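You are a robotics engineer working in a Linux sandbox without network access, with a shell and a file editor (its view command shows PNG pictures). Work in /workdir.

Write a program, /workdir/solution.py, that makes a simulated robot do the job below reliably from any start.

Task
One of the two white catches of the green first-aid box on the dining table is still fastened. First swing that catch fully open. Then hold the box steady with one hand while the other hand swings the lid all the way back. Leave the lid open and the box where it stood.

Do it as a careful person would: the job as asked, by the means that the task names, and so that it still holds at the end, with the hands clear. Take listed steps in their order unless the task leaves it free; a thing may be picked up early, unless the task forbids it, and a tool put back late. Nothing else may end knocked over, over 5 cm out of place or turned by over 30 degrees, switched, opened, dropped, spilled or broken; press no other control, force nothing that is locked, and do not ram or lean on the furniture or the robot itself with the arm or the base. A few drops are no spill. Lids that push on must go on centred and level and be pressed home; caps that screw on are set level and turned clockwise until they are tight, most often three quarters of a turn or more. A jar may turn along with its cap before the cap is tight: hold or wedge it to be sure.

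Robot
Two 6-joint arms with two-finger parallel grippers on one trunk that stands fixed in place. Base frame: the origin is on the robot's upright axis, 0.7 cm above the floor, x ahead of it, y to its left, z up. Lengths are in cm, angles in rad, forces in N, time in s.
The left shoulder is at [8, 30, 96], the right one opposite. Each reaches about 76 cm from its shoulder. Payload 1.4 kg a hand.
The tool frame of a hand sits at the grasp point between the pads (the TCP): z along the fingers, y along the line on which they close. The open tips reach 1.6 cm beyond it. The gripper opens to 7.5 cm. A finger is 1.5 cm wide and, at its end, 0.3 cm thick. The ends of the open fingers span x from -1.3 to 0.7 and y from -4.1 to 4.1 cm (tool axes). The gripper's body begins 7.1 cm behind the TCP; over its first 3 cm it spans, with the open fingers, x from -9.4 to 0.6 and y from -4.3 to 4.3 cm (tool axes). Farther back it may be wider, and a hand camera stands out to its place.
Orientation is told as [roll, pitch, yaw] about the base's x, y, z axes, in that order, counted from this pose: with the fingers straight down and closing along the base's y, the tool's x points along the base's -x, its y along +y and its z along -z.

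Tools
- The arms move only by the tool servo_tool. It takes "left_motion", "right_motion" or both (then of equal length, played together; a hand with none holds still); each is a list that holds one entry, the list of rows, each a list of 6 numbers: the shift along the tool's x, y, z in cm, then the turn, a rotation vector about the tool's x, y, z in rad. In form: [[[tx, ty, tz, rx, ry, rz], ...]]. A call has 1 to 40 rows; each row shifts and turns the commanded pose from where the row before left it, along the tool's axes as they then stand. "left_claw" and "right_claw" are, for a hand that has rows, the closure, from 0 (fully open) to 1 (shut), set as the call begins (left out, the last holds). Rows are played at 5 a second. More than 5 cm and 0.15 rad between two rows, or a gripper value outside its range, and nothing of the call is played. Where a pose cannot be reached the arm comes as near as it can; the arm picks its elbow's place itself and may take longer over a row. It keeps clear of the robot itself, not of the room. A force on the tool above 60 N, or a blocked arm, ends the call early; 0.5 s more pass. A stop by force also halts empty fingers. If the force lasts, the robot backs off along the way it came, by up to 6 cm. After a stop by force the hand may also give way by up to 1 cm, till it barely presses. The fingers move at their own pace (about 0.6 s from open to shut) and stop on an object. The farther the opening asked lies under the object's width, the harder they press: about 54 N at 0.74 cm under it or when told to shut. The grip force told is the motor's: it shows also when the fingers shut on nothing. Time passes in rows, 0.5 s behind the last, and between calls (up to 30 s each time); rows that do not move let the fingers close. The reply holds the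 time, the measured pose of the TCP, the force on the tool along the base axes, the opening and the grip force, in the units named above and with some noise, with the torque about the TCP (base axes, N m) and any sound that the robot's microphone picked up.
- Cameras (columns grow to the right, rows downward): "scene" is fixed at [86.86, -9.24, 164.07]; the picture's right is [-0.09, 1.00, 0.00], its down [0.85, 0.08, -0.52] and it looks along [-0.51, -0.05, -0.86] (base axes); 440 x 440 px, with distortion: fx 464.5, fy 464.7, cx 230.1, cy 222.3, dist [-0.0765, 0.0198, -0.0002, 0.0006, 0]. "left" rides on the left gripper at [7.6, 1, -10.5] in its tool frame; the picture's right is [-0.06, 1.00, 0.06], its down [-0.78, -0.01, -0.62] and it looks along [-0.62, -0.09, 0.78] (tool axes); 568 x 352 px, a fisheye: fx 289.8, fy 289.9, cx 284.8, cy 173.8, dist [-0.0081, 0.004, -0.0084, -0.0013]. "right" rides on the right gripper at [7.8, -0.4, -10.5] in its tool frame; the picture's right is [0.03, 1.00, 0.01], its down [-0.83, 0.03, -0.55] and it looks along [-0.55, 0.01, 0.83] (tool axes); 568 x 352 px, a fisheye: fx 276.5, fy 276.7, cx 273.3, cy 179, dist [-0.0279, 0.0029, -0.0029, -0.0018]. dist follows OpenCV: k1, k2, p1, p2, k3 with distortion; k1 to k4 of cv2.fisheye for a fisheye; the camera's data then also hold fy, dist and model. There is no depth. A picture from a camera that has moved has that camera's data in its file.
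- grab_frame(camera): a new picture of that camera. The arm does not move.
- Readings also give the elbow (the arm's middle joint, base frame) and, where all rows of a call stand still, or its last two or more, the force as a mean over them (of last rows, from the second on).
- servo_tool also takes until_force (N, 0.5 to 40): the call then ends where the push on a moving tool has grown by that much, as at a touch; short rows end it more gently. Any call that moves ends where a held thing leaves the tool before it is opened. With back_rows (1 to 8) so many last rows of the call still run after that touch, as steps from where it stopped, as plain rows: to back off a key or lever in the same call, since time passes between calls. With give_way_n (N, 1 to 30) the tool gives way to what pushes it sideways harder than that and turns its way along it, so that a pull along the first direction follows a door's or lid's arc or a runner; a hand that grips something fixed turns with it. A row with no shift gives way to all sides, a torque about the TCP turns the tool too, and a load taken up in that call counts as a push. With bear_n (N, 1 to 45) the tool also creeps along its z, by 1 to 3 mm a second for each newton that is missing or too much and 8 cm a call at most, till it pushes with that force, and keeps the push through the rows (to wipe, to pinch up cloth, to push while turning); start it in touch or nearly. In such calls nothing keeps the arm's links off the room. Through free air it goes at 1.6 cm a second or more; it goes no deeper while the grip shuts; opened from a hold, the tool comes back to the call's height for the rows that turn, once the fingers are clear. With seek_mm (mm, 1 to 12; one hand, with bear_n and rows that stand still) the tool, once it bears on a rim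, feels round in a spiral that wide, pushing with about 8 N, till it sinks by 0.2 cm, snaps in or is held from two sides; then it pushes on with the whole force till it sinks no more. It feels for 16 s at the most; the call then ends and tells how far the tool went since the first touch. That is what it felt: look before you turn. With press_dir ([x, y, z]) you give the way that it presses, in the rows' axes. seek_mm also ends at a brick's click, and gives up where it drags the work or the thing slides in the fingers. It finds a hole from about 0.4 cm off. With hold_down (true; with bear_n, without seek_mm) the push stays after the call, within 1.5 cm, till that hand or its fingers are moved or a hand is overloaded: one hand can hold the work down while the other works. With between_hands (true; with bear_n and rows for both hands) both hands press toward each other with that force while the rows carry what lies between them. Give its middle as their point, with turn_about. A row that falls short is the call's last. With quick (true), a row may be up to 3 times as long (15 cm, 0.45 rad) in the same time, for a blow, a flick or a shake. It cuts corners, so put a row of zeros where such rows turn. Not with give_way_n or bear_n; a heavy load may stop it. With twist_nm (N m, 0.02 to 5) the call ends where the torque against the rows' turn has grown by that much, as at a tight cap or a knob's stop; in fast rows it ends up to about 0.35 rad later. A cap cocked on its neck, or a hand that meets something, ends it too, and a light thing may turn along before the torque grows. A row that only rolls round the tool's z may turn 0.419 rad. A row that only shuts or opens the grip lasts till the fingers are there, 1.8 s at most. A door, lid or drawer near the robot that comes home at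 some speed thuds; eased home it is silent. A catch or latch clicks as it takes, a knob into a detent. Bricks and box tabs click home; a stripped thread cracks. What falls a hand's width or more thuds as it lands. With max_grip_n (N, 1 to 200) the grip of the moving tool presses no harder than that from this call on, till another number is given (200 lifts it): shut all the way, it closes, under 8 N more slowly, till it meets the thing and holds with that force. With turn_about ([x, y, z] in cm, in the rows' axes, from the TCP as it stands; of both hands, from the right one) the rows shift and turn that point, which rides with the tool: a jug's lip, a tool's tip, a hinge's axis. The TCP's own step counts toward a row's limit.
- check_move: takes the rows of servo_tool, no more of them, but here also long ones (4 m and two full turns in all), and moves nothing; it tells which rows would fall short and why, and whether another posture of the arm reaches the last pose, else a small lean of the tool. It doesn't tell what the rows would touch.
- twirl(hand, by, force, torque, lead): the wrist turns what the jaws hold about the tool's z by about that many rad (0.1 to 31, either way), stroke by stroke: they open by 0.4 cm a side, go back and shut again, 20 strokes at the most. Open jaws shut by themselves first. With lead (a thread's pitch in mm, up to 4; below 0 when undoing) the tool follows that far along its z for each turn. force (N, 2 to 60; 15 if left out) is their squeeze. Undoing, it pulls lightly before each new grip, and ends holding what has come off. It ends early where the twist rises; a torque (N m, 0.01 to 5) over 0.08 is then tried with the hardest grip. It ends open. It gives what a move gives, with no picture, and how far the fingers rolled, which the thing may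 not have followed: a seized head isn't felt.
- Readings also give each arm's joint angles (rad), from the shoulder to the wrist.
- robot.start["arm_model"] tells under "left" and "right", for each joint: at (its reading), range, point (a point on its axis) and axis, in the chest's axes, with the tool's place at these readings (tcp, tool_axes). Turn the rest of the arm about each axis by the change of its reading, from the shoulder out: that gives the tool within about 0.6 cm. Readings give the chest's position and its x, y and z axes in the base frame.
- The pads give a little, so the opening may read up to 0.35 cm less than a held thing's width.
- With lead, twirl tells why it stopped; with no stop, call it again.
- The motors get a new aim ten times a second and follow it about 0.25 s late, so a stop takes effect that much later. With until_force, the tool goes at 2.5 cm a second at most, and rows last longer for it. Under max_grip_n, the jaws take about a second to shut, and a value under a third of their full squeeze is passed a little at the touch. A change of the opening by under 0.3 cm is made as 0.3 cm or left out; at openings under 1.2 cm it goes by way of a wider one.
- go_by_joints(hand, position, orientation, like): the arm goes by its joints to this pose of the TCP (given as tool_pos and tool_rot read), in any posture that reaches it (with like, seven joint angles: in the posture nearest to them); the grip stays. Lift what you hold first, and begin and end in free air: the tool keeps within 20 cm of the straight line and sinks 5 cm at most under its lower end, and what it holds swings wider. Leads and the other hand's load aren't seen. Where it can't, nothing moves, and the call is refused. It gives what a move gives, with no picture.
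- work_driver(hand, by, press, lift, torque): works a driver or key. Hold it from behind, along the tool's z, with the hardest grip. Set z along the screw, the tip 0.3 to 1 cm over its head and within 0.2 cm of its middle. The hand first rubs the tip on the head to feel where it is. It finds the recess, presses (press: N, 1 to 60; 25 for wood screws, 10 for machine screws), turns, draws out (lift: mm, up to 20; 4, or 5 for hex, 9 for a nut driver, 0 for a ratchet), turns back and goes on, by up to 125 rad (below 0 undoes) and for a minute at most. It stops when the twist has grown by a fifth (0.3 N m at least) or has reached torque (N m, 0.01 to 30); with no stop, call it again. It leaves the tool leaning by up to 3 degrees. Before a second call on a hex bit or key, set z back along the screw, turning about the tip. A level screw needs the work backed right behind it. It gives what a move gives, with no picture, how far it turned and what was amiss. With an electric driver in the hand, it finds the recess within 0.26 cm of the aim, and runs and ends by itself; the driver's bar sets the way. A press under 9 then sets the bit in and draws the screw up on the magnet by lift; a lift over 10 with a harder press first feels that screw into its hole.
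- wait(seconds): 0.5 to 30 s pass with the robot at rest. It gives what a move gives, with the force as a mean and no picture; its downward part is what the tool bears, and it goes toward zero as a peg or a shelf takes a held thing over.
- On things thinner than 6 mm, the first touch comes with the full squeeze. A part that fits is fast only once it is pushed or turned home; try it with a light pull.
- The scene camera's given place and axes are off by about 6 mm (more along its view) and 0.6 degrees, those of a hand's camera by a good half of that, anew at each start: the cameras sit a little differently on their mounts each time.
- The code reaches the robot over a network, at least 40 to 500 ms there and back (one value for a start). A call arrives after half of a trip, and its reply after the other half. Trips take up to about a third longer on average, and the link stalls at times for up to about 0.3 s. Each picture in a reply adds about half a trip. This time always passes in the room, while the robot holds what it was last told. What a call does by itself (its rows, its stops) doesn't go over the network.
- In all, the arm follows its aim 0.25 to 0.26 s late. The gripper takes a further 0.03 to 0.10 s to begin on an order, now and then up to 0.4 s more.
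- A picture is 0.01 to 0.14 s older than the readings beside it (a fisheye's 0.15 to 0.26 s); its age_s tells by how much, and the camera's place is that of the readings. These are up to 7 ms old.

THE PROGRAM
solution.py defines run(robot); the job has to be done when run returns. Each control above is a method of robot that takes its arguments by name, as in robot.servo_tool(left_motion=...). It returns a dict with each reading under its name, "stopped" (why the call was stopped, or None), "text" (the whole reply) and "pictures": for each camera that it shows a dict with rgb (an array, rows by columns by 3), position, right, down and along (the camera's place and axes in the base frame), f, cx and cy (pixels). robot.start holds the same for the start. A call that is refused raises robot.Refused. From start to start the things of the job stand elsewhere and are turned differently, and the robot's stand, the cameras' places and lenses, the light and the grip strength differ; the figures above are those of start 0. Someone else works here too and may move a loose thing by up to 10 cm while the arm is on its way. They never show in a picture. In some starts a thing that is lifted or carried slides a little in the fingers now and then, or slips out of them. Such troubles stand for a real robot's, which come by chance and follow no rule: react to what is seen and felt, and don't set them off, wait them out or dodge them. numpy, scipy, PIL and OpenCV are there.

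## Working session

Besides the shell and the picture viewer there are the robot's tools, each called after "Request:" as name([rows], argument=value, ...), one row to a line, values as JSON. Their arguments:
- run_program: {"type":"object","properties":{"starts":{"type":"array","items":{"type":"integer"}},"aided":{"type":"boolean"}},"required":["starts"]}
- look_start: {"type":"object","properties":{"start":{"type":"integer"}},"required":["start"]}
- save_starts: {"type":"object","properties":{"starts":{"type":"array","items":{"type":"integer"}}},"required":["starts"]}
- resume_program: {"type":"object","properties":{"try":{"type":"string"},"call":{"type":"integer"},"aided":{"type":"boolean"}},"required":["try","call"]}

Start 0 reads:
clock: 0.0
left_tool_pos: [39.75, 29.97, 88.53]
left_tool_rot: [0.007, -0.002, -0.01]
left_wrist_force: [0.2, -0.4, 0.2]
left_moment: [0.05, 0.0, -0.02]
left_grip_width: 7.5
left_gripper_force: 0.2
left_joint angles: [0.005, 0.466, 0.0, 1.627, 1.045, 1.578, -0.005]
left_elbow: [19.89, 29.88, 119.6]
right_tool_pos: [39.69, -29.96, 88.49]
right_tool_rot: [0.005, -0.002, 0.003]
right_wrist_force: [0.1, 1.1, -0.1]
right_moment: [0.02, -0.01, 0.02]
right_grip_width: 7.5
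right_gripper_force: 0.0
right_joint angles: [-0.002, 0.466, 0.0, 1.63, 1.044, 1.566, -0.005]
right_elbow: [19.9, -30.02, 119.6]
chest position: [-0.01, -0.02, 96.02]
chest axes: [[1.0, 0.0, 0.0], [0.0, 1.0, 0.0], [0.0, 0.0, 1.0]]
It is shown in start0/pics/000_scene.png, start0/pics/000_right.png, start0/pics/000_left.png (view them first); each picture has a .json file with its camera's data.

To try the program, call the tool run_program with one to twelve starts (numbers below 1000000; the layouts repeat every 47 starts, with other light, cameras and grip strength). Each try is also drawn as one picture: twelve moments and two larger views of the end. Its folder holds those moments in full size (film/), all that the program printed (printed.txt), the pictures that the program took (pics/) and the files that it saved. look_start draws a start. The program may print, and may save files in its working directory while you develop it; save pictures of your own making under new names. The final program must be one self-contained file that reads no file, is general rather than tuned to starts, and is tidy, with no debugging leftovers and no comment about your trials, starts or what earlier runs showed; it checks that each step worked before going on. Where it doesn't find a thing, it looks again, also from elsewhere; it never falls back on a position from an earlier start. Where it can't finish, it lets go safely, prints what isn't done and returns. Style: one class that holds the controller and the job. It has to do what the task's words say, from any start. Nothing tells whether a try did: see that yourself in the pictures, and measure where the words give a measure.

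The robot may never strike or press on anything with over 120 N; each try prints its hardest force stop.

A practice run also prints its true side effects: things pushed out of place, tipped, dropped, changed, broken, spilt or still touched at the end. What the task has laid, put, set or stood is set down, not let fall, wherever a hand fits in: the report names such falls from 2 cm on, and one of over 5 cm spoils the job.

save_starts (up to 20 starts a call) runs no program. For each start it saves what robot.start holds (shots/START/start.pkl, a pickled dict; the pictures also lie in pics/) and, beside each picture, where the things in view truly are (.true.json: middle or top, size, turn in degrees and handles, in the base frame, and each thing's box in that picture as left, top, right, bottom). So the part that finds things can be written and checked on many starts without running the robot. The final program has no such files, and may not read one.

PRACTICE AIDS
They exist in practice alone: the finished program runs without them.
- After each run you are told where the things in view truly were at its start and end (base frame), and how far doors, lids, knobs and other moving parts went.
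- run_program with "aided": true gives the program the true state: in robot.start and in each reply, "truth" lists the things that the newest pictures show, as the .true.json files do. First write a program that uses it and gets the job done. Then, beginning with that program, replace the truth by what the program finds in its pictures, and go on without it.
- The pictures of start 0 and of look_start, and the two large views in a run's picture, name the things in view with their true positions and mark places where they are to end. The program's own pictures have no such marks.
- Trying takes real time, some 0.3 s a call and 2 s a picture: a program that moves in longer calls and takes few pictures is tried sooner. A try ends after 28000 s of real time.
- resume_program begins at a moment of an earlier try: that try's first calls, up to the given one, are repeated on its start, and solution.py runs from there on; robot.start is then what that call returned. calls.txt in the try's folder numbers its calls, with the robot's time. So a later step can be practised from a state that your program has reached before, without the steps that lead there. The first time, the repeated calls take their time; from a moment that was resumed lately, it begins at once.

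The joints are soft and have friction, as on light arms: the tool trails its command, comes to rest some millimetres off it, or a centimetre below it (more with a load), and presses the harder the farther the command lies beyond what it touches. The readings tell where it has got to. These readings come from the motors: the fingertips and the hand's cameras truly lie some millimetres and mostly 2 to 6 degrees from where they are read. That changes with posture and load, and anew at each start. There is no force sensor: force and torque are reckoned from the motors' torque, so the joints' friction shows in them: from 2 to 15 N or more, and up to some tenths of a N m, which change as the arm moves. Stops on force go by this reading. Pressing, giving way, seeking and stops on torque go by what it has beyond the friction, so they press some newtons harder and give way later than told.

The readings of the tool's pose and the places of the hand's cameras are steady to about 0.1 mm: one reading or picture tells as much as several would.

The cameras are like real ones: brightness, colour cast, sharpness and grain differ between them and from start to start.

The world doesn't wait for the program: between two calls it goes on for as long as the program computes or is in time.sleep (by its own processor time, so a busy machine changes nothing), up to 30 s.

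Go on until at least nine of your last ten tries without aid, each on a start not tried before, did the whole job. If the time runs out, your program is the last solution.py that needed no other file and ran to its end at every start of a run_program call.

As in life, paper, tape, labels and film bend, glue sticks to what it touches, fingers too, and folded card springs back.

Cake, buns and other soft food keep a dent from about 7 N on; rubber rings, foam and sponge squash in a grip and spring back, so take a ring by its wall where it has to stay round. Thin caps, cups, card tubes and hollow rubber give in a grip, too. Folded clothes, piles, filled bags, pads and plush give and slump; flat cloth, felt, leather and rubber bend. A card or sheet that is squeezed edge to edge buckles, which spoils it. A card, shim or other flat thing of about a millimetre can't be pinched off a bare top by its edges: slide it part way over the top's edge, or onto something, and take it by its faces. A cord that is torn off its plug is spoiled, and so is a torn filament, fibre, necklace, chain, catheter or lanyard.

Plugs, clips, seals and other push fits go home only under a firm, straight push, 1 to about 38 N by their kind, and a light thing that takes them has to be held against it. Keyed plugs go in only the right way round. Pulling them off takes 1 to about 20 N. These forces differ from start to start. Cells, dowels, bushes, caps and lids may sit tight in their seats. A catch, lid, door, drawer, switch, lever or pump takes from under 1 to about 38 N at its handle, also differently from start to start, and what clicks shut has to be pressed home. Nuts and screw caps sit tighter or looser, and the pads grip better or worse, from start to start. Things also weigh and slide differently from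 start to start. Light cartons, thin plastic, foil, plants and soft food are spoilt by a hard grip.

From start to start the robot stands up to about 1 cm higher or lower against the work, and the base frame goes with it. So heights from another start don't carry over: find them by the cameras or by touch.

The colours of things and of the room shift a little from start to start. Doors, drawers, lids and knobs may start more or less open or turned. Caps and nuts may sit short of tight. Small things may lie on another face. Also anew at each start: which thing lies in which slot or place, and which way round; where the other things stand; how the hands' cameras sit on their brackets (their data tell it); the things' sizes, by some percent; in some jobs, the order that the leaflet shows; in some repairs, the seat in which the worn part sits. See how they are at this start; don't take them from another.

```bash
cd /workdir; ls -laR . | head -50; cat start0/pics/*.json; nproc; python3 -c "import cv2, scipy, numpy; print(cv2.__version__, scipy.__version__, numpy.__version__)"
```

```text
.:
total 16
drwxr-xr-x  4 agent agent 4096 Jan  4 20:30 .
drwxr-xr-x 22 root  root  4096 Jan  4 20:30 ..
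drwxr-xr-x  2 agent agent 4096 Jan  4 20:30 pics
drwxr-xr-x  3 agent agent 4096 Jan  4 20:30 start0

./pics:
total 8
drwxr-xr-x 2 agent agent 4096 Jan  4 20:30 .
drwxr-xr-x 4 agent agent 4096 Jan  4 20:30 ..

./start0:
total 12
drwxr-xr-x 3 agent agent 4096 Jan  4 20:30 .
drwxr-xr-x 4 agent agent 4096 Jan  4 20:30 ..
drwxr-xr-x 2 agent agent 4096 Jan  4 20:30 pics

./start0/pics:
total 852
drwxr-xr-x 2 agent agent   4096 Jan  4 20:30 .
drwxr-xr-x 3 agent agent   4096 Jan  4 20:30 ..
-rw-r--r-- 1 agent agent    273 Jan  1  1970 000_left.json
-rw-r--r-- 1 agent agent 275461 Jan  1  1970 000_left.png
-rw-r--r-- 1 agent agent    274 Jan  1  1970 000_right.json
-rw-r--r-- 1 agent agent 273627 Jan  1  1970 000_right.png
-rw-r--r-- 1 agent agent    274 Jan  1  1970 000_scene.json
-rw-r--r-- 1 agent agent 296682 Jan  1  1970 000_scene.png
{"position": [32.07, 30.85, 98.98], "right": [0.0761, 0.9957, -0.0529], "down": [0.7809, -0.0265, 0.624], "along": [0.6199, -0.0888, -0.7796], "f": 289.8, "cx": 284.8, "cy": 173.8, "fy": 289.9, "dist": [-0.0081, 0.004, -0.0084, -0.0013], "model": "fisheye", "age_s": 0.226}{"position": [32.01, -30.54, 98.93], "right": [-0.0364, 0.9993, -0.0021], "down": [0.831, 0.0314, 0.5554], "along": [0.5552, 0.0184, -0.8316], "f": 276.5, "cx": 273.3, "cy": 179.0, "fy": 276.7, "dist": [-0.0279, 0.0029, -0.0029, -0.0018], "model": "fisheye", "age_s": 0.216}{"position": [86.86, -9.24, 164.07], "right": [-0.0906, 0.9959, 0.0], "down": [0.8534, 0.0777, -0.5154], "along": [-0.5132, -0.0467, -0.857], "f": 464.5, "cx": 230.1, "cy": 222.3, "fy": 464.7, "dist": [-0.0765, 0.0198, -0.0002, 0.0006, 0], "model": "radial", "age_s": 0.032}2
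4.12.0 1.16.1 2.3.5
```

View /workdir/start0/pics/000_scene.png

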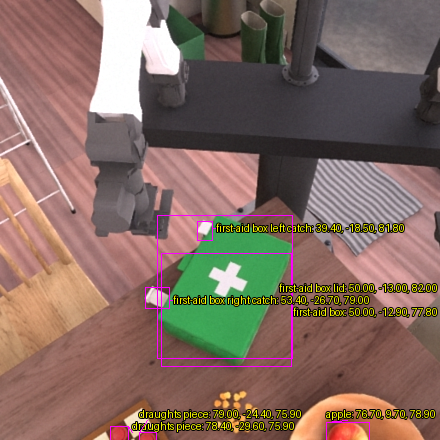

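View /workdir/start0/pics/000_right.png

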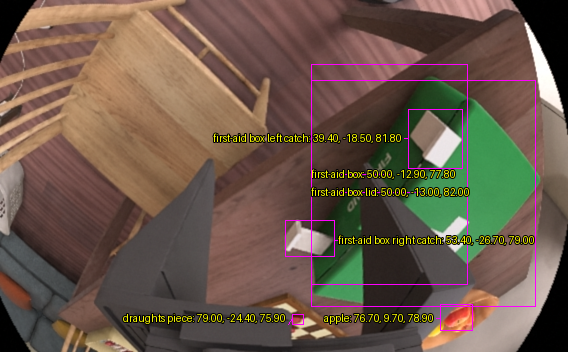

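View /workdir/start0/pics/000_left.png

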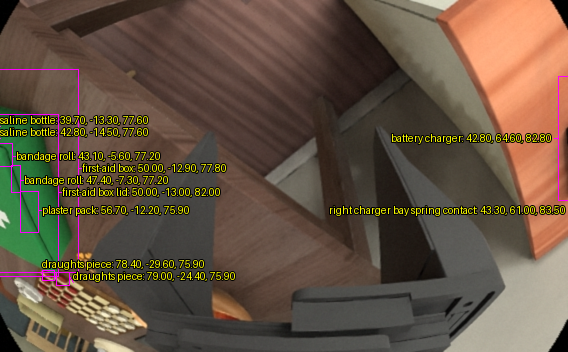

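Request:
save_starts(starts=[0,1,2,3,4,5,6,7,8,9,10,11,12,13,14,15,16,17,18,19])

```text
shots/0: start.pkl, pics/000_scene.true.json, pics/000_right.true.json, pics/000_left.true.json
shots/1: start.pkl, pics/000_scene.true.json, pics/000_right.true.json, pics/000_left.true.json
shots/2: start.pkl, pics/000_scene.true.json, pics/000_right.true.json, pics/000_left.true.json
shots/3: start.pkl, pics/000_scene.true.json, pics/000_right.true.json, pics/000_left.true.json
shots/4: start.pkl, pics/000_scene.true.json, pics/000_right.true.json, pics/000_left.true.json
shots/5: start.pkl, pics/000_scene.true.json, pics/000_right.true.json, pics/000_left.true.json
shots/6: start.pkl, pics/000_scene.true.json, pics/000_right.true.json, pics/000_left.true.json
shots/7: start.pkl, pics/000_scene.true.json, pics/000_right.true.json, pics/000_left.true.json
shots/8: start.pkl, pics/000_scene.true.json, pics/000_right.true.json, pics/000_left.true.json
shots/9: start.pkl, pics/000_scene.true.json, pics/000_right.true.json, pics/000_left.true.json
shots/10: start.pkl, pics/000_scene.true.json, pics/000_right.true.json, pics/000_left.true.json
shots/11: start.pkl, pics/000_scene.true.json, pics/000_right.true.json, pics/000_left.true.json
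shots/12: start.pkl, pics/000_scene.true.json, pics/000_right.true.json, pics/000_left.true.json
shots/13: start.pkl, pics/000_scene.true.json, pics/000_right.true.json, pics/000_left.true.json
shots/14: start.pkl, pics/000_scene.true.json, pics/000_right.true.json, pics/000_left.true.json
shots/15: start.pkl, pics/000_scene.true.json, pics/000_right.true.json, pics/000_left.true.json
shots/16: start.pkl, pics/000_scene.true.json, pics/000_right.true.json, pics/000_left.true.json
shots/17: start.pkl, pics/000_scene.true.json, pics/000_right.true.json, pics/000_left.true.json
shots/18: start.pkl, pics/000_scene.true.json, pics/000_right.true.json, pics/000_left.true.json
shots/19: start.pkl, pics/000_scene.true.json, pics/000_right.true.json, pics/000_left.true.json
```

```bash
cd /workdir; ls -R shots | head -30; cat shots/0/pics/*scene*.true.json
```

```text
shots:
0
1
10
11
12
13
14
15
16
17
18
19
2
3
4
5
6
7
8
9

shots/0:
pics
start.pkl

shots/0/pics:
000_left.json
000_left.png
000_left.true.json
{"time_s": 0.0, "things": [{"name": "first-aid box left catch", "centre": [39.4, -18.5, 81.8], "handles": [[39.1, -19.1, 83.1]], "moves": "turns", "axis": [0.94, -0.35, 0.0], "pivot": [39.4, -18.5, 79.0], "now": 0.0, "shut_open": [0.0, 90.0], "box": [197, 221, 212, 240]}, {"name": "first-aid box", "centre": [50.0, -12.9, 77.8], "size": [25.0, 17.0, 7.0], "yaw": -21.0, "tilt": 0, "foot_top_z": [74.3, 81.3], "box": [161, 253, 291, 366]}, {"name": "first-aid box lid", "centre": [50.0, -13.0, 82.0], "handles": [[46.7, -21.7, 82.0]], "moves": "turns", "axis": [-0.94, 0.35, 0.0], "pivot": [53.1, -4.8, 81.5], "now": -0.0, "shut_open": [0.0, 100.0], "box": [157, 215, 292, 358]}, {"name": "first-aid box right catch", "centre": [53.4, -26.7, 79.0], "handles": [[52.9, -27.9, 78.3]], "moves":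 "turns", "axis": [0.94, -0.35, 0.0], "pivot": [54.4, -24.1, 79.0], "now": 90.0, "shut_open": [0.0, 90.0], "box": [145, 287, 169, 308]}, {"name": "saline bottle", "centre": [42.8, -14.5, 77.6], "size": [2.6, 2.4, 5.8], "yaw": -21.0, "tilt": 0, "foot_top_z": [74.7, 80.5]}, {"name": "saline bottle", "centre": [39.7, -13.3, 77.6], "size": [2.6, 2.4, 5.8], "yaw": -21.0, "tilt": 0, "foot_top_z": [74.7, 80.5]}, {"name": "bandage roll", "centre": [47.4, -7.3, 77.2], "corners": [[45.6, -7.3, 79.2], [47.7, -8.9, 78.6], [49.1, -7.0, 76.8], [47.3, -5.4, 76.8]], "top_z": 79.7}, {"name": "bandage roll", "centre": [43.1, -5.6, 77.2], "corners": [[42.4, -7.1, 78.6], [44.6, -6.6, 76.8], [44.2, -4.2, 76.8], [41.7, -4.6, 79.2]], "top_z": 79.7}, {"name": "plaster pack", "centre": [56.7, -12.2, 75.9], "size": [9.2, 6.6, 2.4], "yaw": -18.0, "tilt": 0, "foot_top_z": [74.7, 77.1]}, {"name": "right charger bay spring contact", "centre": [43.3, 61.0, 83.5], "moves": "slides", "axis": [-0.74, -0.67, 0.0], "now": -0.0, "shut_open": [0.0, 0.3]}, {"name": "battery charger", "centre": [42.8, 64.6, 82.8], "size": [11.0, 12.0, 3.0], "yaw": -48.0, "tilt": 0, "foot_top_z": [81.3, 84.3]}, {"name": "draughts piece", "centre": [78.4, -29.6, 75.9], "size": [3.0, 3.0, 0.9], "yaw": 125.0, "tilt": 0, "foot_top_z": [75.5, 76.4], "box": [110, 426, 128, 444]}, {"name": "draughts piece", "centre": [79.0, -24.4, 75.9], "size": [3.0, 3.0, 0.9], "yaw": 125.0, "tilt": 0, "foot_top_z": [75.5, 76.4], "box": [139, 432, 156, 451]}, {"name": "apple", "centre": [76.7, 9.7, 78.9], "size": [6.7, 6.8, 5.9], "yaw": 137.0, "tilt": 0, "foot_top_z": [75.9, 81.8], "box": [326, 422, 369, 456]}]}
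```

Request:
save_starts(starts=[20,21,22,23,24,25,26,27,28,29,30,31,32,33,34,35,36,37,38,39])

```text
shots/20: start.pkl, pics/000_scene.true.json, pics/000_right.true.json, pics/000_left.true.json
shots/21: start.pkl, pics/000_scene.true.json, pics/000_right.true.json, pics/000_left.true.json
shots/22: start.pkl, pics/000_scene.true.json, pics/000_right.true.json, pics/000_left.true.json
shots/23: start.pkl, pics/000_scene.true.json, pics/000_right.true.json, pics/000_left.true.json
shots/24: start.pkl, pics/000_scene.true.json, pics/000_right.true.json, pics/000_left.true.json
shots/25: start.pkl, pics/000_scene.true.json, pics/000_right.true.json, pics/000_left.true.json
shots/26: start.pkl, pics/000_scene.true.json, pics/000_right.true.json, pics/000_left.true.json
shots/27: start.pkl, pics/000_scene.true.json, pics/000_right.true.json, pics/000_left.true.json
shots/28: start.pkl, pics/000_scene.true.json, pics/000_right.true.json, pics/000_left.true.json
shots/29: start.pkl, pics/000_scene.true.json, pics/000_right.true.json, pics/000_left.true.json
shots/30: start.pkl, pics/000_scene.true.json, pics/000_right.true.json, pics/000_left.true.json
shots/31: start.pkl, pics/000_scene.true.json, pics/000_right.true.json, pics/000_left.true.json
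shots/32: start.pkl, pics/000_scene.true.json, pics/000_right.true.json, pics/000_left.true.json
shots/33: start.pkl, pics/000_scene.true.json, pics/000_right.true.json, pics/000_left.true.json
shots/34: start.pkl, pics/000_scene.true.json, pics/000_right.true.json, pics/000_left.true.json
shots/35: start.pkl, pics/000_scene.true.json, pics/000_right.true.json, pics/000_left.true.json
shots/36: start.pkl, pics/000_scene.true.json, pics/000_right.true.json, pics/000_left.true.json
shots/37: start.pkl, pics/000_scene.true.json, pics/000_right.true.json, pics/000_left.true.json
shots/38: start.pkl, pics/000_scene.true.json, pics/000_right.true.json, pics/000_left.true.json
shots/39: start.pkl, pics/000_scene.true.json, pics/000_right.true.json, pics/000_left.true.json
```

```bash
cd /workdir; cat > tab.py <<'E'
import json,pickle,numpy as np,glob,os
for s in sorted(int(x) for x in os.listdir('shots')):
    T={}
    for c in ['scene','right','left']:
        for t in json.load(open(f'shots/{s}/pics/000_{c}.true.json'))['things']: T[t['name']]=t
    b=T['first-aid box'];l=T['first-aid box lid'];L=T['first-aid box left catch'];R=T['first-aid box right catch']
    a=np.array(L['axis']);a/=np.linalg.norm(a); v=np.cross([0,0,1],a); M=np.array([a,v,[0,0,1]]); c=np.array(b['centre']);c[2]=b['foot_top_z'][0]
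    f=lambda p:np.round(M@(np.array(p)-c),1).tolist()
    print(s,b['centre'],b['size'],b['yaw'],b['foot_top_z'],'L',L['now'],'R',R['now'],'lid',l['now'],l['shut_open'],f(l['pivot']),f(l['handles'][0]),f(L['pivot']),f(L['handles'][0]),f(R['pivot']),f(R['handles'][0]))
E
python3 tab.py; python3 -c "
import pickle
d=pickle.load(open('shots/0/start.pkl','rb'))
for k,v in d.items():
    if k!='pictures': print(k,v)
print({k:{a:(b if a!='rgb' else b.shape) for a,b in v.items()} for k,v in d['pictures'].items()})
"
```

```text
0 [50.0, -12.9, 77.8] [25.0, 17.0, 7.0] -21.0 [74.3, 81.3] L 0.0 R 90.0 lid -0.0 [0.0, 100.0] [0.1, 8.7, 7.2] [-0.0, -9.4, 7.7] [-8.0, -8.9, 4.7] [-8.1, -9.6, 8.8] [8.0, -9.0, 4.7] [8.0, -13.0, 4.0]
1 [50.6, 0.1, 77.5] [25.0, 17.0, 7.0] -177.0 [74.0, 81.0] L 0.0 R 90.0 lid -0.0 [0.0, 100.0] [0.0, 8.7, 7.2] [0.0, -9.4, 7.7] [-8.0, -8.9, 4.7] [-8.0, -9.6, 8.8] [8.1, -8.9, 4.7] [8.1, -13.0, 4.0]
2 [50.1, -0.8, 78.3] [25.0, 17.0, 7.0] 173.0 [74.8, 81.8] L 0.0 R 90.0 lid -0.0 [0.0, 100.0] [0.1, 8.7, 7.2] [-0.1, -9.5, 7.7] [-8.0, -8.9, 4.7] [-8.0, -9.6, 8.8] [7.9, -9.0, 4.7] [7.9, -13.0, 4.0]
3 [45.8, 2.1, 78.6] [25.0, 17.0, 7.0] -112.0 [75.1, 82.1] L 0.0 R 90.0 lid -0.0 [0.0, 100.0] [0.0, 8.6, 7.2] [0.1, -9.4, 7.7] [-7.9, -9.0, 4.7] [-7.9, -9.6, 8.8] [8.1, -8.9, 4.7] [8.1, -13.0, 4.0]
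4 [49.4, 11.1, 78.7] [25.0, 17.0, 7.0] -169.0 [75.2, 82.2] L 0.0 R 90.0 lid -0.0 [0.0, 100.0] [0.0, 8.7, 7.2] [0.0, -9.5, 7.7] [-8.0, -8.9, 4.7] [-8.0, -9.6, 8.8] [8.0, -9.0, 4.7] [8.0, -13.1, 4.0]
5 [46.7, -2.1, 78.6] [25.0, 17.0, 7.0] 159.0 [75.1, 82.1] L 0.0 R 90.0 lid -0.0 [0.0, 100.0] [0.1, 8.7, 7.2] [0.1, -9.3, 7.7] [-7.9, -8.9, 4.7] [-8.0, -9.5, 8.8] [8.1, -8.9, 4.7] [8.0, -13.0, 4.0]
6 [54.8, 9.7, 77.8] [25.0, 17.0, 7.0] -35.0 [74.3, 81.3] L 0.0 R 90.0 lid -0.0 [0.0, 100.0] [-0.1, 8.7, 7.2] [-0.0, -9.4, 7.7] [-8.0, -9.0, 4.7] [-8.1, -9.6, 8.8] [8.0, -8.9, 4.7] [7.9, -13.0, 4.0]
7 [47.6, 2.2, 79.2] [25.0, 17.0, 7.0] 148.0 [75.7, 82.7] L 0.0 R 90.0 lid -0.0 [0.0, 100.0] [-0.0, 8.7, 7.2] [-0.1, -9.4, 7.7] [-8.0, -8.9, 4.7] [-8.1, -9.6, 8.8] [7.9, -9.0, 4.7] [8.0, -13.1, 4.0]
8 [54.7, 4.8, 78.5] [25.0, 17.0, 7.0] 84.0 [75.0, 82.0] L 0.0 R 90.0 lid -0.0 [0.0, 100.0] [0.0, 8.7, 7.2] [-0.1, -9.4, 7.7] [-8.1, -8.9, 4.7] [-8.0, -9.6, 8.8] [8.0, -8.8, 4.7] [7.9, -13.0, 4.0]
9 [56.8, -12.2, 78.2] [25.0, 17.0, 7.0] 46.0 [74.7, 81.7] L 0.0 R 90.0 lid -0.0 [0.0, 100.0] [0.1, 8.7, 7.2] [0.0, -9.3, 7.7] [-8.0, -8.9, 4.7] [-8.0, -9.6, 8.8] [8.1, -8.9, 4.7] [8.0, -13.0, 4.0]
10 [51.2, -2.2, 79.4] [25.0, 17.0, 7.0] 63.0 [75.9, 82.9] L 0.0 R 90.0 lid -0.0 [0.0, 100.0] [-0.0, 8.7, 7.2] [-0.0, -9.4, 7.7] [-8.1, -8.9, 4.7] [-8.1, -9.6, 8.8] [8.0, -8.9, 4.7] [7.9, -13.0, 4.0]
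11 [54.0, -1.7, 79.0] [25.0, 17.0, 7.0] -27.0 [75.5, 82.5] L 0.0 R 90.0 lid -0.0 [0.0, 100.0] [-0.0, 8.8, 7.2] [-0.0, -9.3, 7.7] [-8.0, -8.9, 4.7] [-8.0, -9.5, 8.8] [7.9, -8.8, 4.7] [8.0, -13.0, 4.0]
stopped None
text clock: 0.0
left_tool_pos: [39.75, 29.97, 88.53]
left_tool_rot: [0.007, -0.002, -0.01]
left_wrist_force: [0.2, -0.4, 0.2]
left_moment: [0.05, 0.0, -0.02]
left_grip_width: 7.5
left_gripper_force: 0.2
left_joint angles: [0.005, 0.466, 0.0, 1.627, 1.045, 1.578, -0.005]
left_elbow: [19.89, 29.88, 119.6]
right_tool_pos: [39.69, -29.96, 88.49]
right_tool_rot: [0.005, -0.002, 0.003]
right_wrist_force: [0.1, 1.1, -0.1]
right_moment: [0.02, -0.01, 0.02]
right_grip_width: 7.5
right_gripper_force: 0.0
right_joint angles: [-0.002, 0.466, 0.0, 1.63, 1.044, 1.566, -0.005]
right_elbow: [19.9, -30.02, 119.6]
chest position: [-0.01, -0.02, 96.02]
chest axes: [[1.0, 0.0, 0.0], [0.0, 1.0, 0.0], [0.0, 0.0, 1.0]]
clock 0.0
left_tool_pos [39.75, 29.97, 88.53]
left_tool_rot [0.007, -0.002, -0.01]
left_wrist_force [0.2, -0.4, 0.2]
left_moment [0.05, 0.0, -0.02]
left_grip_width 7.5
left_gripper_force 0.2
left_joint angles [0.005, 0.466, 0.0, 1.627, 1.045, 1.578, -0.005]
left_elbow [19.89, 29.88, 119.6]
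right_tool_pos [39.69, -29.96, 88.49]
right_tool_rot [0.005, -0.002, 0.003]
right_wrist_force [0.1, 1.1, -0.1]
right_moment [0.02, -0.01, 0.02]
right_grip_width 7.5
right_gripper_force 0.0
right_joint angles [-0.002, 0.466, 0.0, 1.63, 1.044, 1.566, -0.005]
right_elbow [19.9, -30.02, 119.6]
chest position [-0.01, -0.02, 96.02]
chest axes [[1.0, 0.0, 0.0], [0.0, 1.0, 0.0], [0.0, 0.0, 1.0]]
arm_model {'left': {'at': [0.00489, 0.46618, 0.0, 1.627, 1.04615, 1.57708, -0.00471], 'range': [[-2.58309, 3.01942], [-1.53589, 2.05949], [0.0, 0.0], [0.03491, 3.05433], [-1.53589, 1.53589], [0.03491, 3.10669], [-2.05949, 2.05949]], 'point': [[6.0, 30.0, -4.09], [8.0, 29.99, 0.0], [8.0, 29.99, 0.0], [19.87, 29.93, 23.58], [44.09, 29.81, 16.56], [48.06, 29.79, 9.17], [44.12, 29.84, 5.63]], 'axis': [[0.0, 0.0, -1.0], [0.0049, 1.0, 0.0], [0.0, 0.0, 0.0], [0.0049, 1.0, 0.0], [0.0049, 1.0, 0.0], [1.0, -0.0049, 0.0023], [-0.0023, -0.0063, 1.0]], 'slides': [False, False, False, False, False, False, False], 'tcp': [39.75, 29.96, -7.48], 'tool_axes': [[-1.0, 0.0096, -0.0023], [0.0096, 0.9999, 0.0063], [0.0023, 0.0063, -1.0]]}, 'right': {'at': [-0.00087, 0.46583, 0.0, 1.63014, 1.04441, 1.56486, -0.00524], 'range': [[-2.58309, 3.01942], [-1.53589, 2.05949], [0.0, 0.0], [0.03491, 3.05433], [-1.53589, 1.53589], [0.03491, 3.10669], [-2.05949, 2.05949]], 'point': [[6.0, -30.0, -4.09], [8.0, -30.0, 0.0], [8.0, -30.0, 0.0], [19.86, -30.01, 23.59], [44.07, -30.03, 16.49], [48.03, -30.04, 9.1], [44.08, -30.02, 5.56]], 'axis': [[0.0, 0.0, 1.0], [0.0009, 1.0, 0.0], [0.0, 0.0, 0.0], [0.0009, 1.0, 0.0], [0.0009, 1.0, 0.0], [-1.0, 0.0009, -0.0012], [0.0012, 0.0059, -1.0]], 'slides': [False, False, False, False, False, False, False], 'tcp': [39.7, -29.96, -7.54], 'tool_axes': [[-1.0, -0.0042, -0.0013], [-0.0042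, 1.0, 0.0059], [0.0012, 0.0059, -1.0]]}}
{'scene': {'position': array([ 86.86,  -9.24, 164.07]), 'right': array([-0.0906,  0.9959,  0.    ]), 'down': array([ 0.8534,  0.0777, -0.5154]), 'along': array([-0.5132, -0.0467, -0.857 ]), 'f': 464.5, 'cx': 230.1, 'cy': 222.3, 'fy': 464.7, 'dist': array([-0.0765,  0.0198, -0.0002,  0.0006,  0.    ]), 'model': 'radial', 'age_s': 0.032, 'rgb': (440, 440, 3)}, 'right': {'position': array([ 32.01, -30.54,  98.93]), 'right': array([-0.0364,  0.9993, -0.0021]), 'down': array([0.831 , 0.0314, 0.5554]), 'along': array([ 0.5552,  0.0184, -0.8316]), 'f': 276.5, 'cx': 273.3, 'cy': 179.0, 'fy': 276.7, 'dist': array([-0.0279,  0.0029, -0.0029, -0.0018]), 'model': 'fisheye', 'age_s': 0.216, 'rgb': (352, 568, 3)}, 'left': {'position': array([32.07, 30.85, 98.98]), 'right': array([ 0.0761,  0.9957, -0.0529]), 'down': array([ 0.7809, -0.0265,  0.624 ]), 'along': array([ 0.6199, -0.0888, -0.7796]), 'f': 289.8, 'cx': 284.8, 'cy': 173.8, 'fy': 289.9, 'dist': array([-0.0081,  0.004 , -0.0084, -0.0013]), 'model': 'fisheye', 'age_s': 0.226, 'rgb': (352, 568, 3)}}Traceback (most recent call last):
  File "/workdir/tab.py", line 6, in <module>
    b=T['first-aid box'];l=T['first-aid box lid'];L=T['first-aid box left catch'];R=T['first-aid box right catch']
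                                                                                    ~^^^^^^^^^^^^^^^^^^^^^^^^^^^^^
KeyError: 'first-aid box right catch'
```

```bash
cd /workdir; cat > tab.py <<'E'
import json,pickle,numpy as np,glob,os
for s in sorted(int(x) for x in os.listdir('shots')):
    T={}
    for c in ['scene','right','left']:
        for t in json.load(open(f'shots/{s}/pics/000_{c}.true.json'))['things']: T[t['name']]=t
    b=T['first-aid box'];l=T.get('first-aid box lid',{});L=T.get('first-aid box left catch',{});R=T.get('first-aid box right catch',{})
    d=pickle.load(open(f'shots/{s}/start.pkl','rb'))
    sc=d['pictures']['scene']
    print(s,b['centre'],b['size'],b['yaw'],b['foot_top_z'],'L',L.get('now'),'R',R.get('now'),'lid',l.get('now'),l.get('shut_open'),sc['position'],sc['f'],d['left_tool_pos'],d['right_tool_pos'])
E
python3 tab.py
python3 -c "
from PIL import Image,ImageDraw
for k in range(0,40,20):
    W=Image.new('RGB',(440*5,440*4))
    for i in range(20):
        im=Image.open(f'shots/{k+i}/pics/000_scene.png').convert('RGB');ImageDraw.Draw(im).text((5,5),str(k+i),fill=(255,255,0));W.paste(im,(440*(i%5),440*(i//5)))
    W.save(f'/tmp/m{k}.png')
"
```

```text
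0 [50.0, -12.9, 77.8] [25.0, 17.0, 7.0] -21.0 [74.3, 81.3] L 0.0 R 90.0 lid -0.0 [0.0, 100.0] [ 86.86  -9.24 164.07] 464.5 [39.75, 29.97, 88.53] [39.69, -29.96, 88.49]
1 [50.6, 0.1, 77.5] [25.0, 17.0, 7.0] -177.0 [74.0, 81.0] L 0.0 R 90.0 lid -0.0 [0.0, 100.0] [ 80.89  45.46 147.48] 540.0 [39.76, 30.24, 88.65] [39.74, -30.0, 88.55]
2 [50.1, -0.8, 78.3] [25.0, 17.0, 7.0] 173.0 [74.8, 81.8] L 0.0 R 90.0 lid -0.0 [0.0, 100.0] [ 12.87 -42.55 157.48] 556.4 [39.65, 30.02, 88.69] [39.78, -29.95, 88.55]
3 [45.8, 2.1, 78.6] [25.0, 17.0, 7.0] -112.0 [75.1, 82.1] L 0.0 R 90.0 lid -0.0 [0.0, 100.0] [ 81.57  14.21 161.88] 442.5 [39.74, 30.31, 88.48] [39.91, -29.86, 88.44]
4 [49.4, 11.1, 78.7] [25.0, 17.0, 7.0] -169.0 [75.2, 82.2] L 0.0 R 90.0 lid -0.0 [0.0, 100.0] [105.21  -1.42 145.18] 471.1 [39.64, 30.03, 88.49] [39.74, -30.28, 88.41]
5 [46.7, -2.1, 78.6] [25.0, 17.0, 7.0] 159.0 [75.1, 82.1] L 0.0 R 90.0 lid -0.0 [0.0, 100.0] [  8.19  35.   158.23] 540.0 [39.69, 30.12, 88.67] [39.96, -29.98, 88.57]
6 [54.8, 9.7, 77.8] [25.0, 17.0, 7.0] -35.0 [74.3, 81.3] L 0.0 R 90.0 lid -0.0 [0.0, 100.0] [ 19.66 -39.53 162.42] 482.0 [39.38, 30.32, 89.19] [39.36, -30.1, 88.47]
7 [47.6, 2.2, 79.2] [25.0, 17.0, 7.0] 148.0 [75.7, 82.7] L 0.0 R 90.0 lid -0.0 [0.0, 100.0] [ 92.86 -10.93 155.41] 470.5 [39.74, 29.93, 88.49] [39.7, -30.1, 88.43]
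8 [54.7, 4.8, 78.5] [25.0, 17.0, 7.0] 84.0 [75.0, 82.0] L 0.0 R 90.0 lid -0.0 [0.0, 100.0] [ 80.   -58.88 138.3 ] 471.0 [39.78, 29.94, 88.51] [39.73, -30.15, 88.4]
9 [56.8, -12.2, 78.2] [25.0, 17.0, 7.0] 46.0 [74.7, 81.7] L 0.0 R 90.0 lid -0.0 [0.0, 100.0] [104.71 -31.48 142.73] 492.8 [39.76, 30.01, 88.59] [39.64, -30.25, 88.42]
10 [51.2, -2.2, 79.4] [25.0, 17.0, 7.0] 63.0 [75.9, 82.9] L 0.0 R 90.0 lid -0.0 [0.0, 100.0] [ 44.31  45.99 163.13] 556.4 [39.8, 29.68, 88.52] [39.7, -29.98, 88.41]
11 [54.0, -1.7, 79.0] [25.0, 17.0, 7.0] -27.0 [75.5, 82.5] L 0.0 R 90.0 lid -0.0 [0.0, 100.0] [ 52.23  47.58 162.82] 509.3 [39.68, 29.69, 88.44] [39.69, -30.18, 88.31]
12 [59.0, 1.3, 78.9] [25.0, 17.0, 7.0] 52.0 [75.4, 82.4] L 0.0 R None lid -0.0 [0.0, 100.0] [ 72.02 -58.27 143.74] 550.8 [39.75, 29.93, 88.49] [39.71, -29.94, 88.43]
13 [54.9, -1.5, 78.0] [25.0, 17.0, 7.0] -178.0 [74.5, 81.5] L 0.0 R 90.0 lid -0.0 [0.0, 100.0] [ -4.81  54.07 189.25] 545.4 [39.76, 30.1, 88.52] [39.62, -29.79, 88.4]
14 [47.2, 2.2, 78.1] [25.0, 17.0, 7.0] 34.0 [74.6, 81.6] L 0.0 R 90.0 lid -0.0 [0.0, 100.0] [ 50.38 -43.99 158.65] 540.0 [39.63, 30.0, 88.4] [39.36, -29.93, 88.41]
15 [47.0, 10.0, 79.2] [25.0, 17.0, 7.0] 167.0 [75.7, 82.7] L 0.0 R 90.0 lid -0.0 [0.0, 100.0] [ 80.54 -53.95 138.26] 505.8 [39.66, 29.99, 88.48] [39.71, -29.99, 88.41]
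16 [48.4, 6.7, 77.9] [25.0, 17.0, 7.0] 119.0 [74.4, 81.4] L 0.0 R 90.0 lid -0.0 [0.0, 100.0] [ 55.39  44.3  158.77] 540.0 [39.64, 29.94, 88.52] [39.73, -30.11, 88.44]
17 [57.2, -2.3, 77.6] [25.0, 17.0, 7.0] -113.0 [74.1, 81.1] L 0.0 R 90.0 lid -0.0 [0.0, 100.0] [ 21.56  41.37 161.89] 513.9 [39.36, 29.98, 88.97] [39.78, -29.9, 88.34]
18 [57.9, -5.3, 78.4] [25.0, 17.0, 7.0] 168.0 [74.9, 81.9] L 0.0 R 90.0 lid -0.0 [0.0, 100.0] [ 93.78 -45.2  147.94] 503.5 [39.81, 29.72, 88.5] [39.31, -30.32, 88.43]
19 [51.2, 10.7, 78.6] [25.0, 17.0, 7.0] 151.0 [75.1, 82.1] L 0.0 R 90.0 lid -0.0 [0.0, 100.0] [ 34.11 -48.44 157.91] 396.6 [39.69, 30.05, 88.51] [39.89, -30.13, 88.46]
20 [53.3, 2.5, 78.1] [25.0, 17.0, 7.0] 71.0 [74.6, 81.6] L 0.0 R 90.0 lid -0.0 [0.0, 100.0] [ 73.    53.62 147.48] 550.8 [39.69, 29.92, 88.48] [39.72, -30.27, 88.38]
21 [54.7, 10.2, 78.1] [25.0, 17.0, 7.0] 42.0 [74.6, 81.6] L 0.0 R 90.0 lid -0.0 [0.0, 100.0] [ 92.06  40.46 147.01] 488.9 [39.85, 30.36, 88.56] [39.62, -30.32, 88.44]
22 [52.9, 8.2, 77.9] [25.0, 17.0, 7.0] -180.0 [74.4, 81.4] L 0.0 R 90.0 lid -0.0 [0.0, 100.0] [ 88.63  32.11 156.53] 479.7 [39.33, 29.84, 89.03] [39.77, -30.15, 88.44]
23 [54.3, 2.6, 77.6] [25.0, 17.0, 7.0] 42.0 [74.1, 81.1] L 0.0 R 90.0 lid -0.0 [0.0, 100.0] [101.4  -17.14 142.91] 489.6 [39.33, 30.08, 89.03] [39.79, -29.98, 88.41]
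24 [51.0, 10.2, 78.2] [25.0, 17.0, 7.0] -84.0 [74.7, 81.7] L 0.0 R 90.0 lid -0.0 [0.0, 100.0] [ 10.33 -58.1  192.64] 534.6 [39.85, 29.94, 88.57] [39.82, -30.26, 88.44]
25 [53.0, 6.6, 78.0] [25.0, 17.0, 7.0] 53.0 [74.5, 81.5] L 0.0 R 90.0 lid -0.0 [0.0, 100.0] [ 87.38  32.6  152.87] 505.9 [39.78, 30.38, 88.51] [39.77, -30.32, 88.45]
26 [53.8, -4.9, 77.9] [25.0, 17.0, 7.0] 131.0 [74.4, 81.4] L 0.0 R 90.0 lid -0.0 [0.0, 100.0] [ 88.03 -20.67 156.06] 486.5 [39.74, 30.39, 88.42] [39.85, -30.31, 88.47]
27 [59.5, -11.8, 78.5] [25.0, 17.0, 7.0] -59.0 [75.0, 82.0] L 0.0 R 90.0 lid -0.0 [0.0, 100.0] [107.91 -31.34 192.81] 545.4 [39.94, 30.11, 88.6] [39.66, -30.1, 88.44]
28 [57.4, -4.2, 78.3] [25.0, 17.0, 7.0] 43.0 [74.8, 81.8] L 0.0 R 90.0 lid -0.0 [0.0, 100.0] [108.91  20.67 135.29] 449.1 [39.71, 30.1, 88.51] [39.68, -30.13, 88.44]
29 [54.3, -7.0, 78.2] [25.0, 17.0, 7.0] 26.0 [74.7, 81.7] L 0.0 R 90.0 lid -0.0 [0.0, 100.0] [ 95.75 -23.41 152.86] 475.0 [39.61, 29.98, 88.51] [39.75, -30.02, 88.43]
30 [56.1, -5.4, 79.4] [25.0, 17.0, 7.0] -57.0 [75.9, 82.9] L 0.0 R 90.0 lid -0.0 [0.0, 100.0] [ 89.81  27.44 156.03] 517.6 [39.77, 29.87, 88.49] [39.47, -30.04, 88.45]
31 [43.8, -0.4, 78.4] [25.0, 17.0, 7.0] -28.0 [74.9, 81.9] L 0.0 R 90.0 lid -0.0 [0.0, 100.0] [103.98 -22.07 187.39] 550.8 [39.73, 30.14, 88.46] [39.68, -29.94, 88.42]
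32 [51.5, 13.7, 79.3] [25.0, 17.0, 7.0] 89.0 [75.8, 82.8] L 0.0 R 90.0 lid -0.0 [0.0, 100.0] [110.5    2.59 142.43] 485.6 [39.76, 29.68, 88.5] [39.66, -30.3, 88.42]
33 [50.6, 4.6, 77.8] [25.0, 17.0, 7.0] 85.0 [74.3, 81.3] L 0.0 R 90.0 lid -0.0 [0.0, 100.0] [ 74.21 -29.95 161.94] 545.4 [39.31, 29.81, 88.8] [39.81, -30.03, 88.39]
34 [47.7, 10.1, 77.8] [25.0, 17.0, 7.0] 56.0 [74.3, 81.3] L 0.0 R 90.0 lid -0.0 [0.0, 100.0] [ 81.94  23.01 158.59] 496.2 [39.76, 29.97, 88.48] [39.69, -30.11, 88.37]
35 [52.0, -6.9, 79.4] [25.0, 17.0, 7.0] -157.0 [75.9, 82.9] L 0.0 R 90.0 lid -0.0 [0.0, 100.0] [ 81.73 -23.46 162.96] 458.7 [39.44, 29.7, 88.82] [39.88, -30.06, 88.45]
36 [56.4, 2.8, 78.0] [25.0, 17.0, 7.0] -144.0 [74.5, 81.5] L 0.0 R 90.0 lid -0.0 [0.0, 100.0] [ 73.42 -47.29 150.7 ] 550.8 [39.7, 30.11, 88.53] [39.4, -29.97, 88.43]
37 [45.6, 5.4, 78.4] [25.0, 17.0, 7.0] 46.0 [74.9, 81.9] L 0.0 R 90.0 lid -0.0 [0.0, 100.0] [114.54   9.45 181.5 ] 556.4 [39.71, 30.08, 88.5] [39.71, -29.93, 88.45]
38 [55.4, -10.7, 78.4] [25.0, 17.0, 7.0] 148.0 [74.9, 81.9] L 0.0 R 90.0 lid -0.0 [0.0, 100.0] [108.21 -33.09 136.61] 459.0 [39.5, 30.24, 88.8] [39.76, -29.99, 88.45]
39 [43.9, 5.8, 78.2] [25.0, 17.0, 7.0] 22.0 [74.7, 81.7] L 0.0 R 90.0 lid -0.0 [0.0, 100.0] [ 84.11  12.92 158.27] 479.8 [39.68, 29.98, 88.41] [39.65, -30.03, 88.37]
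```

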